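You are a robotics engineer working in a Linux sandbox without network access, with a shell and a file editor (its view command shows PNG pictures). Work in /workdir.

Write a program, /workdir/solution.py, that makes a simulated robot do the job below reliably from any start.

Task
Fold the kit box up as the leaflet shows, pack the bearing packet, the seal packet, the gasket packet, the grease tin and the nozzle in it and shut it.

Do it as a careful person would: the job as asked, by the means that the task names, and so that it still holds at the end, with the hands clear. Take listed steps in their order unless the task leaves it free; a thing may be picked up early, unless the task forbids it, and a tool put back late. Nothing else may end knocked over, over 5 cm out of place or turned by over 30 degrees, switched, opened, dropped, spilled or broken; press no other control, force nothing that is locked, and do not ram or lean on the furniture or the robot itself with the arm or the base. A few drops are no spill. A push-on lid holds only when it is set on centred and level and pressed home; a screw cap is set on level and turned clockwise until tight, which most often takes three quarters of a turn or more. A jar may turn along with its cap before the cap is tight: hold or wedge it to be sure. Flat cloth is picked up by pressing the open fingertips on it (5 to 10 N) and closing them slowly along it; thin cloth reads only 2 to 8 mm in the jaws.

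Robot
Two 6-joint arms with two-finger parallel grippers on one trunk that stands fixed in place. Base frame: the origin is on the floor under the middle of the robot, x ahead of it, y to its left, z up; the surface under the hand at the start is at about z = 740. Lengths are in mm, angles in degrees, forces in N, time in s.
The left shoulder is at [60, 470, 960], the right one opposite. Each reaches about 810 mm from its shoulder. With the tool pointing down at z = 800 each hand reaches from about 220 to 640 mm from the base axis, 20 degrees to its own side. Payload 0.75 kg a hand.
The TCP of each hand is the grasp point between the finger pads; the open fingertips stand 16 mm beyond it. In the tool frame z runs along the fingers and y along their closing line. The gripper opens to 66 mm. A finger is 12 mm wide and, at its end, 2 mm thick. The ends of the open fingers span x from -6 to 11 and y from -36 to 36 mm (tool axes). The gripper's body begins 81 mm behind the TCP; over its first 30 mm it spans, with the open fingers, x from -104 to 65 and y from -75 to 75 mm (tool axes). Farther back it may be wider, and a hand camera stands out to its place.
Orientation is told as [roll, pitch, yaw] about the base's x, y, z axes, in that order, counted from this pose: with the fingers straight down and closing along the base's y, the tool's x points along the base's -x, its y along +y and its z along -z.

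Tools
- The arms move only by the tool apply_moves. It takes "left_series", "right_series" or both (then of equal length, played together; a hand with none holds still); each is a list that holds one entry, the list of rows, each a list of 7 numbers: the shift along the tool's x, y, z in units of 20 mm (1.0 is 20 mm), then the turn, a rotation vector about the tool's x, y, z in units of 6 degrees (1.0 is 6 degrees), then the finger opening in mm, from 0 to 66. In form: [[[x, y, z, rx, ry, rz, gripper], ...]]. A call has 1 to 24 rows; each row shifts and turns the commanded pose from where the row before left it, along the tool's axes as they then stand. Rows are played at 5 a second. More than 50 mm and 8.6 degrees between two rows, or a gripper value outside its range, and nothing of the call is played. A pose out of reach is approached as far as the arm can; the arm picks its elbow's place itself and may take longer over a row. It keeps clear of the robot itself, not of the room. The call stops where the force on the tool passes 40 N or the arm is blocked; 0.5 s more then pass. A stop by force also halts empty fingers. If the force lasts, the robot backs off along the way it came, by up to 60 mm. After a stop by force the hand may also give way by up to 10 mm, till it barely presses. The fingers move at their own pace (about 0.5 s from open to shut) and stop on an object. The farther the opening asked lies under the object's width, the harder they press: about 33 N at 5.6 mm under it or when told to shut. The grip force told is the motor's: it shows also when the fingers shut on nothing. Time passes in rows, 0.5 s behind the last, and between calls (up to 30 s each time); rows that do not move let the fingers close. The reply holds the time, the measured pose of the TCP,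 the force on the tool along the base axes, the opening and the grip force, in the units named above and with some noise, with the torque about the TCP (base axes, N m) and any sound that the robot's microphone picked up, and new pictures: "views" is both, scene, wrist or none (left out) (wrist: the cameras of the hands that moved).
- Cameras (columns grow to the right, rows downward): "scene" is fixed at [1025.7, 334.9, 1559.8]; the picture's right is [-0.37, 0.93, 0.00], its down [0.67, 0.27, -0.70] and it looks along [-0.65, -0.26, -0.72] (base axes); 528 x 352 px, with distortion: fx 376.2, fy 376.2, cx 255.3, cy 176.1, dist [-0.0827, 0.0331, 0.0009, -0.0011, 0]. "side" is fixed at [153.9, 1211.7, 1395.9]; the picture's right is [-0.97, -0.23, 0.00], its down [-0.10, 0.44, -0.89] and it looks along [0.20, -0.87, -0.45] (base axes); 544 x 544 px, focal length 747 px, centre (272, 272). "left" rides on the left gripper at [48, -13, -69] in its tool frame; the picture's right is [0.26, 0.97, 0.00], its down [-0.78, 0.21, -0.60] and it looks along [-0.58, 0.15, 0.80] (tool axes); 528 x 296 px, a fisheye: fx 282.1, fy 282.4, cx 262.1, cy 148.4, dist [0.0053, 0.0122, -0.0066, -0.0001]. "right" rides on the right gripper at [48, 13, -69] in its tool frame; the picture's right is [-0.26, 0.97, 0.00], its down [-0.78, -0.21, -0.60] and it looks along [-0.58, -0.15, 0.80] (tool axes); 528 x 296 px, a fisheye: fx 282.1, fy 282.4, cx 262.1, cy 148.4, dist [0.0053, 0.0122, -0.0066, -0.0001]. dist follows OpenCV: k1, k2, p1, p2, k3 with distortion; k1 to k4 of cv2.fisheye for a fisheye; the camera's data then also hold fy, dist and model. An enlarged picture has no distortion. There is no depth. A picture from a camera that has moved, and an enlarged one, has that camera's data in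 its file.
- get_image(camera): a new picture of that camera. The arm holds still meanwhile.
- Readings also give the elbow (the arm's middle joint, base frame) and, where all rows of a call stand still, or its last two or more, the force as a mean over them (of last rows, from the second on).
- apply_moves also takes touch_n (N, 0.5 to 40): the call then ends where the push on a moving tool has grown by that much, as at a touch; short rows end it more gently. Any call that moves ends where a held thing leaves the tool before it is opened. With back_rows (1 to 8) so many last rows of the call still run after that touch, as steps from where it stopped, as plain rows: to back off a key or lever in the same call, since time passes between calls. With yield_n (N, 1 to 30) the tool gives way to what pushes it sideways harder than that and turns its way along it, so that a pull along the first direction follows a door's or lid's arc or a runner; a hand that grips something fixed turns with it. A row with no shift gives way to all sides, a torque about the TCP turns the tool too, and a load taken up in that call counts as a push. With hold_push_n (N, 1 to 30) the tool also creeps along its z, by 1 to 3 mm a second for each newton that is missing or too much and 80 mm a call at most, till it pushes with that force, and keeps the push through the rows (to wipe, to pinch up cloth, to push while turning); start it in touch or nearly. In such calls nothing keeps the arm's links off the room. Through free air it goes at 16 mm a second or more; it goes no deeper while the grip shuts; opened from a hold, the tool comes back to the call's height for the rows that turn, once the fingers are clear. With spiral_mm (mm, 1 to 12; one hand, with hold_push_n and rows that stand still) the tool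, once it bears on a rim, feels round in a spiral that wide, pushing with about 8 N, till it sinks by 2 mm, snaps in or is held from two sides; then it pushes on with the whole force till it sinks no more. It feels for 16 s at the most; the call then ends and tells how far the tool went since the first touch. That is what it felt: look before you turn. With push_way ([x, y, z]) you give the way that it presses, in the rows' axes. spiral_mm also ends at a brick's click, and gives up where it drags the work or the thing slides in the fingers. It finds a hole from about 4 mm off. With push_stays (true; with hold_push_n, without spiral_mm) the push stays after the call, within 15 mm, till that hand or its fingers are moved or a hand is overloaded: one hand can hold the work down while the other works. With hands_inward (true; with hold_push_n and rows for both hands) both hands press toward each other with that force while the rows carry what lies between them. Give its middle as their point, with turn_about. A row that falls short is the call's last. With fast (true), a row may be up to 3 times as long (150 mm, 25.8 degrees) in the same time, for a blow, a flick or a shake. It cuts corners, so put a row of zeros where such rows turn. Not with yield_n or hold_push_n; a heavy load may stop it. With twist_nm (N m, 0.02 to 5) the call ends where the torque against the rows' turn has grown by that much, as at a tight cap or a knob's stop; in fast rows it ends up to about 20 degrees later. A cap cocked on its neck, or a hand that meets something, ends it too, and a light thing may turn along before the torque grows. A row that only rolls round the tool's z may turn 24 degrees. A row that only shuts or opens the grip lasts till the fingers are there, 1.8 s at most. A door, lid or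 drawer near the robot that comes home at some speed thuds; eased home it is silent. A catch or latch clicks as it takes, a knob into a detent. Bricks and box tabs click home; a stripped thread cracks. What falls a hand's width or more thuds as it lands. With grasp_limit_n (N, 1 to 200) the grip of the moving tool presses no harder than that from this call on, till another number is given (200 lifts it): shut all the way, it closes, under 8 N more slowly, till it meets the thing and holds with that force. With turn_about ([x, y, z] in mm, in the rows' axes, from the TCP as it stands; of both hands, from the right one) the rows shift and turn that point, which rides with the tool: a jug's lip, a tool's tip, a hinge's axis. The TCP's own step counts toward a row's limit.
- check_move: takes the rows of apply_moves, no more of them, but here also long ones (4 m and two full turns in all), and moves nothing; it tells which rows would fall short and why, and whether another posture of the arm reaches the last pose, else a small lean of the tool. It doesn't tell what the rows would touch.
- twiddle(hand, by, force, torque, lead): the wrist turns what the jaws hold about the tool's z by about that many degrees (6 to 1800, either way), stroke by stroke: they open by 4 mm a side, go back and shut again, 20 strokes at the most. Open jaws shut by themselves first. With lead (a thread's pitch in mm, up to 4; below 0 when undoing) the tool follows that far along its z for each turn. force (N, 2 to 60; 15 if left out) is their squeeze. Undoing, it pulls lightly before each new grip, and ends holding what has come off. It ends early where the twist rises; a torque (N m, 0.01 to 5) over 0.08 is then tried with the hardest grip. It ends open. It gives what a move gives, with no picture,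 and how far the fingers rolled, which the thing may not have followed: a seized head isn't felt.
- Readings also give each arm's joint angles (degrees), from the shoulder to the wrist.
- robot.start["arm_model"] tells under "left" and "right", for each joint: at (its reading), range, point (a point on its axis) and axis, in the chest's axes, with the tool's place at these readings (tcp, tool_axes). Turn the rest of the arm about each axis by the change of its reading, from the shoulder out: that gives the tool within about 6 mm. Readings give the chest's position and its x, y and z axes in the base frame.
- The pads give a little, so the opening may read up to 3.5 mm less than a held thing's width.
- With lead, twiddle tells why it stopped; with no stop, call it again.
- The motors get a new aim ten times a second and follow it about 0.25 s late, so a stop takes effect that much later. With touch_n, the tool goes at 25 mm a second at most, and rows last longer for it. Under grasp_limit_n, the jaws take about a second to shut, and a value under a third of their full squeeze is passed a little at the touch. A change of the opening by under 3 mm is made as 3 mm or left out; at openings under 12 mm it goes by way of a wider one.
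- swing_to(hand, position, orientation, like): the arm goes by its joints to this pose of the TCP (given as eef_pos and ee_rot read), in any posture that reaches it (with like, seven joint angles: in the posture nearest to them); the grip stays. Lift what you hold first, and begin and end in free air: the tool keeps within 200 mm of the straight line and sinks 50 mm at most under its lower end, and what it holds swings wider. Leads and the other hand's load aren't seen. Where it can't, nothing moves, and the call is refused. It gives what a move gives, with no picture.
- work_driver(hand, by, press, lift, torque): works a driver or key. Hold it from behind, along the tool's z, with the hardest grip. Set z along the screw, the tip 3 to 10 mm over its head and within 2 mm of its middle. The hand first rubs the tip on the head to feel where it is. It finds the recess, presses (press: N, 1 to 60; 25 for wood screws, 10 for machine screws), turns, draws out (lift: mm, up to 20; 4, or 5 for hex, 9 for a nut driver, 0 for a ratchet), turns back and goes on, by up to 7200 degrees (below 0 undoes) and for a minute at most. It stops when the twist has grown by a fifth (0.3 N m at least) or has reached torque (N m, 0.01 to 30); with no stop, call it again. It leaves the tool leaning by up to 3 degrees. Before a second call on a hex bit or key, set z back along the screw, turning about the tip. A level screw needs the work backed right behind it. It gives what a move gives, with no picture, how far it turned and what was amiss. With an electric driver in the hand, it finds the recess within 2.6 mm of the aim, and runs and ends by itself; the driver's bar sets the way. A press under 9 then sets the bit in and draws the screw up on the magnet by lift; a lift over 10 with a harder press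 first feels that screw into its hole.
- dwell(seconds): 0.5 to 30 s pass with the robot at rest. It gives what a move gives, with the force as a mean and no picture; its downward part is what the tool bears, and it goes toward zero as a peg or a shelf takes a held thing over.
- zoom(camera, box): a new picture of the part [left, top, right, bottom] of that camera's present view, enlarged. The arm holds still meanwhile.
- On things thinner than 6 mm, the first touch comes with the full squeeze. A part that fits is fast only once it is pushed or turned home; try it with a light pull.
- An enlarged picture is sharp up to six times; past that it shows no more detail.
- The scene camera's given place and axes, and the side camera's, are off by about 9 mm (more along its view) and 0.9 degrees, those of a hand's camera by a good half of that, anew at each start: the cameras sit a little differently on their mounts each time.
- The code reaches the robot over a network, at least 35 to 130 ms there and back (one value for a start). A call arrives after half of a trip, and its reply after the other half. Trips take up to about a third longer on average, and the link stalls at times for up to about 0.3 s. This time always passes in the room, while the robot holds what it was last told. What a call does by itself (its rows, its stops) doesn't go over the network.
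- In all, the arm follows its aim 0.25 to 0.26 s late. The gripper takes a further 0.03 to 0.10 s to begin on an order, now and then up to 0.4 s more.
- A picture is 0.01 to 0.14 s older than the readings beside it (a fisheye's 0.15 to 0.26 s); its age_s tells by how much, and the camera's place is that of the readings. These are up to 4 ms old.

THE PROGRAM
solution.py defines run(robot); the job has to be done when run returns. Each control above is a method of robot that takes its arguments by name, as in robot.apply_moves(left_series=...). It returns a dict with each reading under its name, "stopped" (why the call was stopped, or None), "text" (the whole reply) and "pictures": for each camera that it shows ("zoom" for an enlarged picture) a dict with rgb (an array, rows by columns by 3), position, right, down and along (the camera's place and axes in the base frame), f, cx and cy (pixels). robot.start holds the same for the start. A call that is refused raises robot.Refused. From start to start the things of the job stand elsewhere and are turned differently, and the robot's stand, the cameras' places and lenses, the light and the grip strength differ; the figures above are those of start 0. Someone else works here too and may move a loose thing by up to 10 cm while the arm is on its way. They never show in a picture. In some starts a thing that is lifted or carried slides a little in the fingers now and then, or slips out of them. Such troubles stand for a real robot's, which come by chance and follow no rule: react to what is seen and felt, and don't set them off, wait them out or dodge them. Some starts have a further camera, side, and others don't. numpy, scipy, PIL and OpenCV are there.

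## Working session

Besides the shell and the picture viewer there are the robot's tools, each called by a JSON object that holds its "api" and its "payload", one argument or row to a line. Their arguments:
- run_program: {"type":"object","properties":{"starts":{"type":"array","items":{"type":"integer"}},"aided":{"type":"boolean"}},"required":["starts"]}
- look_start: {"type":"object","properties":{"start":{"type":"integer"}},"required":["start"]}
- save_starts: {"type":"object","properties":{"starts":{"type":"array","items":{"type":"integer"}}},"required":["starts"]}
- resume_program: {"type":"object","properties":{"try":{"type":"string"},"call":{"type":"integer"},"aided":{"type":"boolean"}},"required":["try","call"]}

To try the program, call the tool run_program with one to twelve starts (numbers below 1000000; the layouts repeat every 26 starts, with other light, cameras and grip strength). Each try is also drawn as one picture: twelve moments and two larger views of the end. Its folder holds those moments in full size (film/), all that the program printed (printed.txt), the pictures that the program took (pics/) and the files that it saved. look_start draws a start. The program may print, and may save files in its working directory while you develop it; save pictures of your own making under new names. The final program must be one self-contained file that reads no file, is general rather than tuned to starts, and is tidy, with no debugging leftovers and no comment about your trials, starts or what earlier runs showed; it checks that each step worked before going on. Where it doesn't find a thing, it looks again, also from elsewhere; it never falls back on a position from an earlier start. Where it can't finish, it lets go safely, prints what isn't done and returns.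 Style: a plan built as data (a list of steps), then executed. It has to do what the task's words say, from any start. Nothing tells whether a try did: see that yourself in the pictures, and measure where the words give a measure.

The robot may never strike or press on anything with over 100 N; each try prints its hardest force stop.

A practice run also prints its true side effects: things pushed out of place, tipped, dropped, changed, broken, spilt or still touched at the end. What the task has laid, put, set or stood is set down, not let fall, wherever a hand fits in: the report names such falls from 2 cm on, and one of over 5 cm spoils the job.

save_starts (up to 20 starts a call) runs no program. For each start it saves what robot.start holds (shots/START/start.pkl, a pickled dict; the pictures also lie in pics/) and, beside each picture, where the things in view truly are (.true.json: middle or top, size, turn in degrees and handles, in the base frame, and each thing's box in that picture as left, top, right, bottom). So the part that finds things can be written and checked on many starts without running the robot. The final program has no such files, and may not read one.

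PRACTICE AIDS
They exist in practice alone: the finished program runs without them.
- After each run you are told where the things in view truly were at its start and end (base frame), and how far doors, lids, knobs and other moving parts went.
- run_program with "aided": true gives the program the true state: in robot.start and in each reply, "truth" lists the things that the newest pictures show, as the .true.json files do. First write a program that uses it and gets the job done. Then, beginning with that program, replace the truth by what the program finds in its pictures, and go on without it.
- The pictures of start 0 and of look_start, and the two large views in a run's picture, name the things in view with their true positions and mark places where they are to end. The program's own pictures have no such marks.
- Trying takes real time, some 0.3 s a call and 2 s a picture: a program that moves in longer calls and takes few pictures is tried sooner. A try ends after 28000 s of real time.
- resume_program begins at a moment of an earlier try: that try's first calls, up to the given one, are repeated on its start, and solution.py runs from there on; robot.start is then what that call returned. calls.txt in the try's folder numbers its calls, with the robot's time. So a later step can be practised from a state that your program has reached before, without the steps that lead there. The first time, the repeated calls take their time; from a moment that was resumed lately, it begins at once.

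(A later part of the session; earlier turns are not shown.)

View /workdir/tmp/077_open.png

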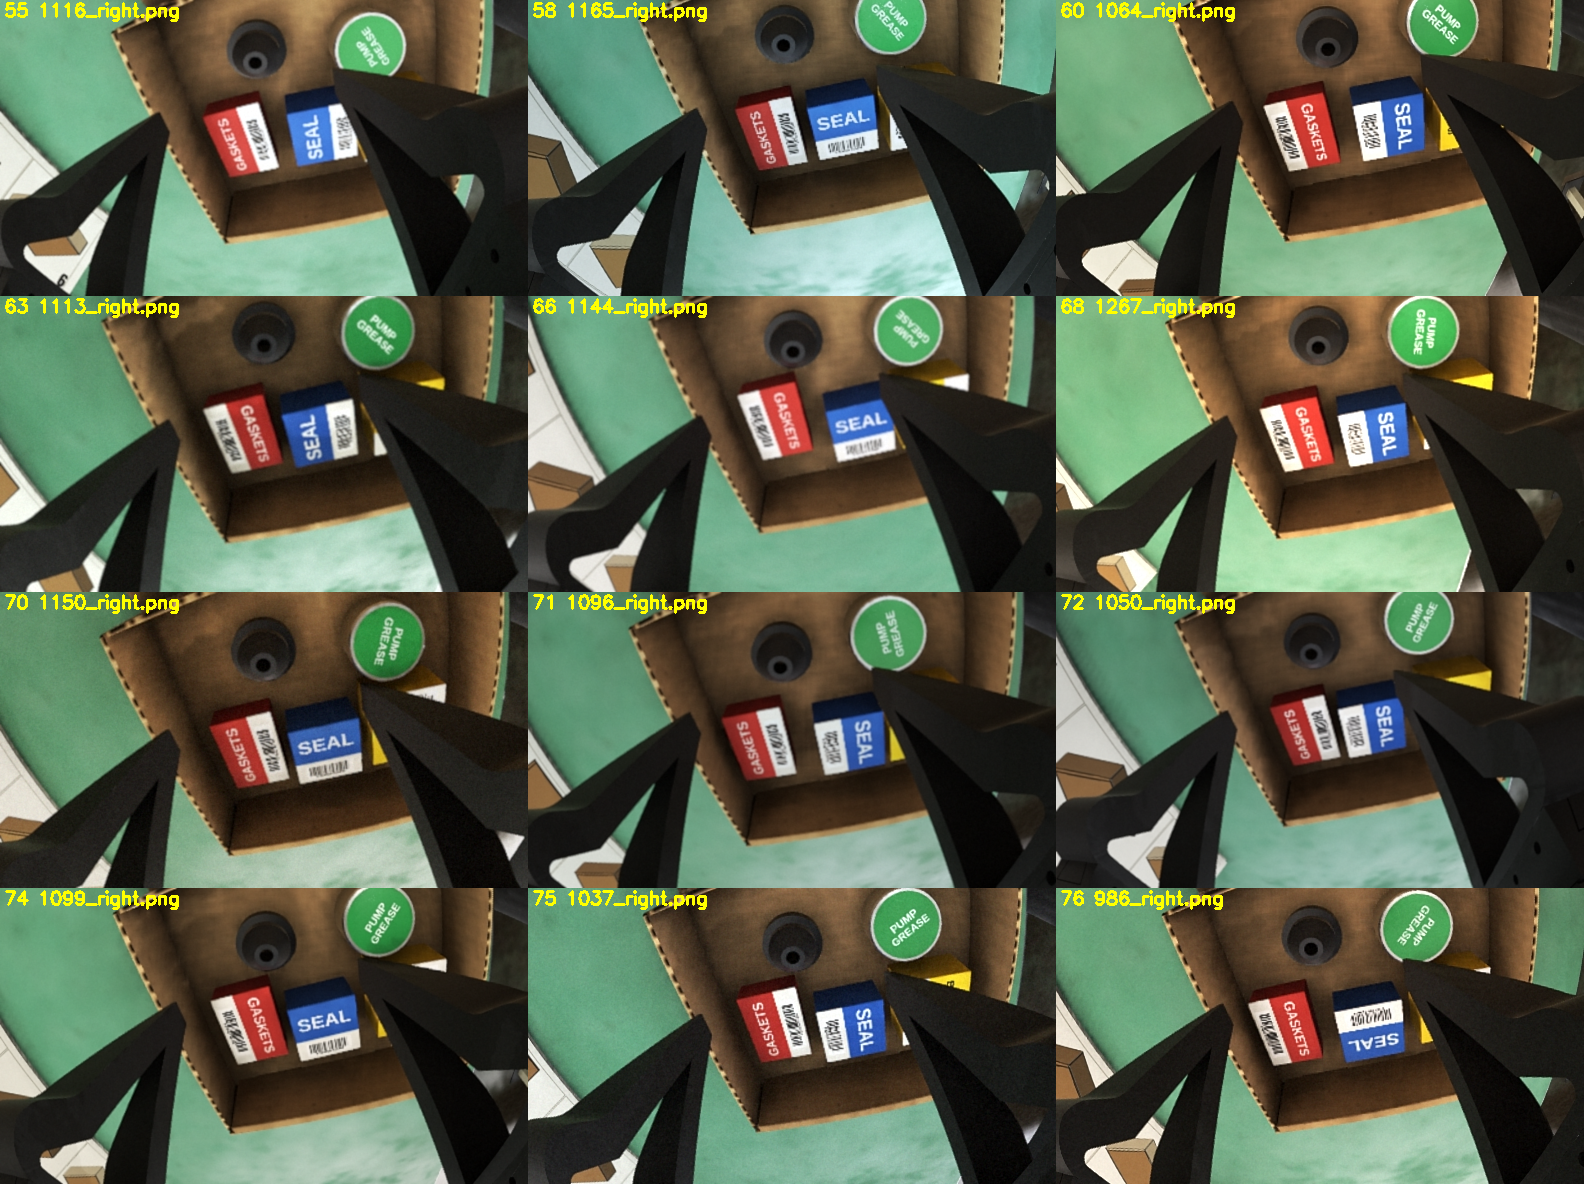

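View /workdir/tmp/077_shut.png

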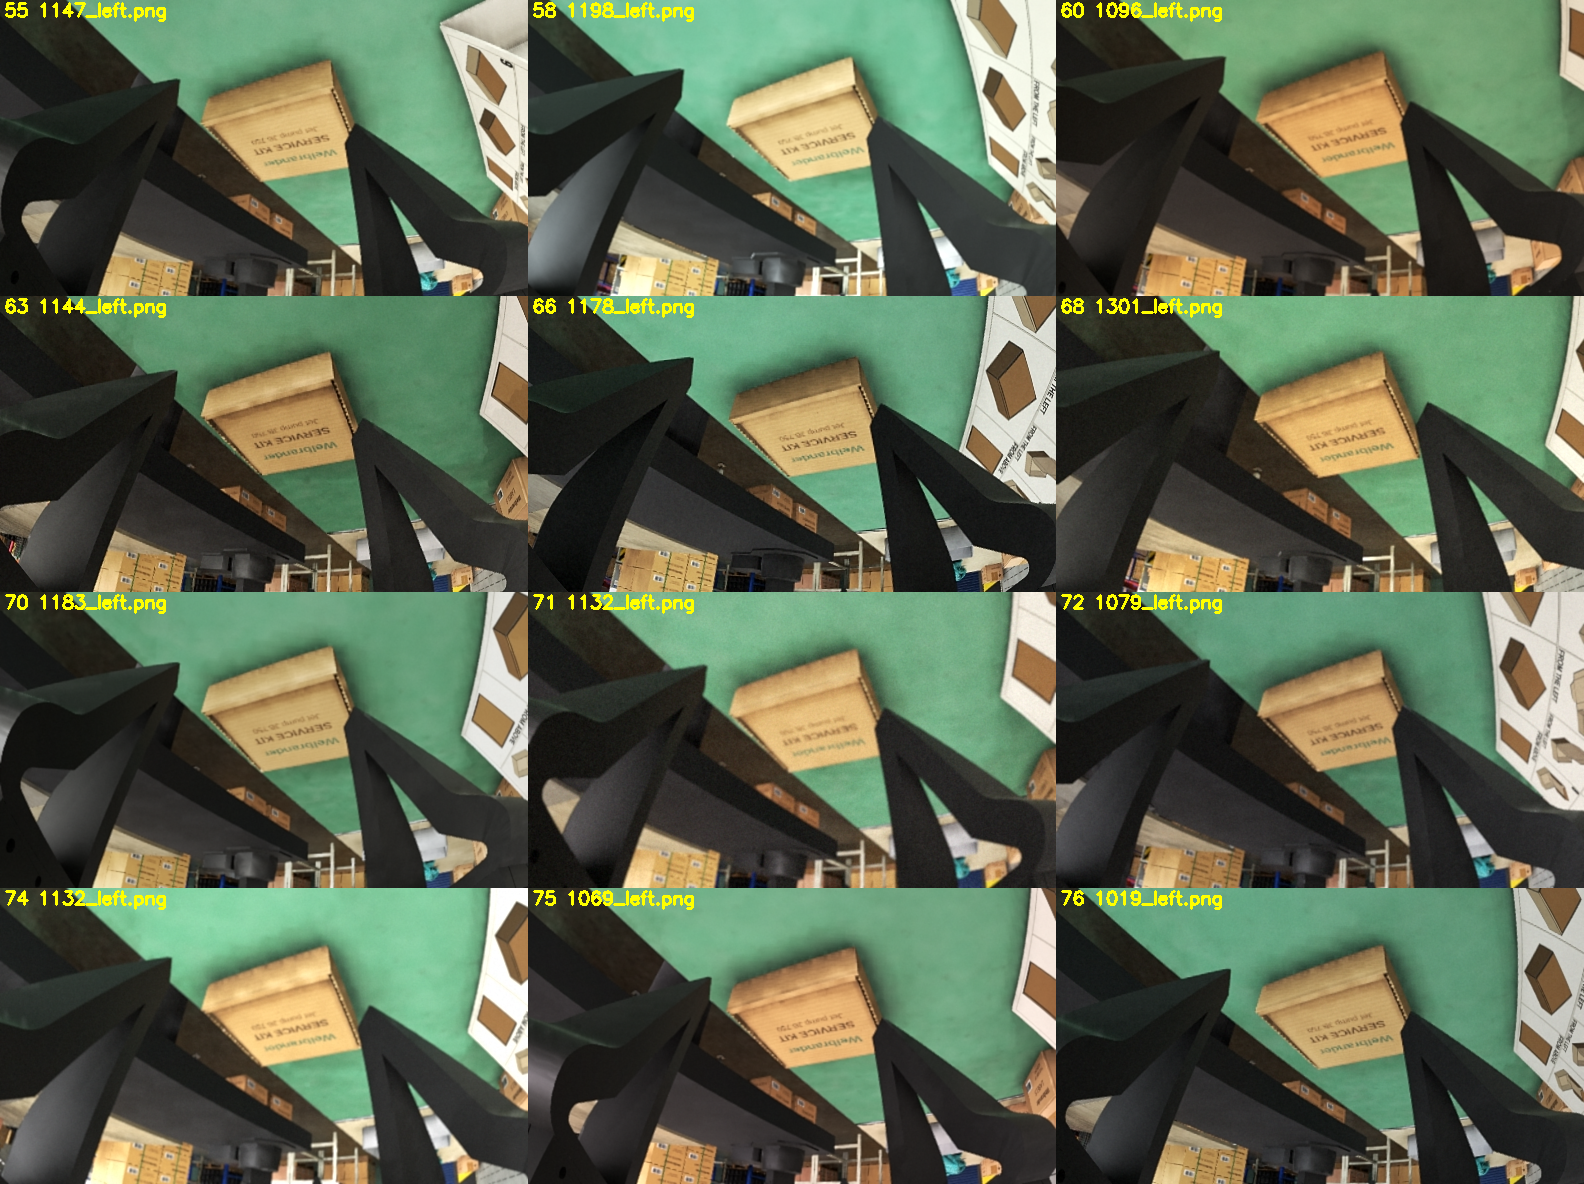

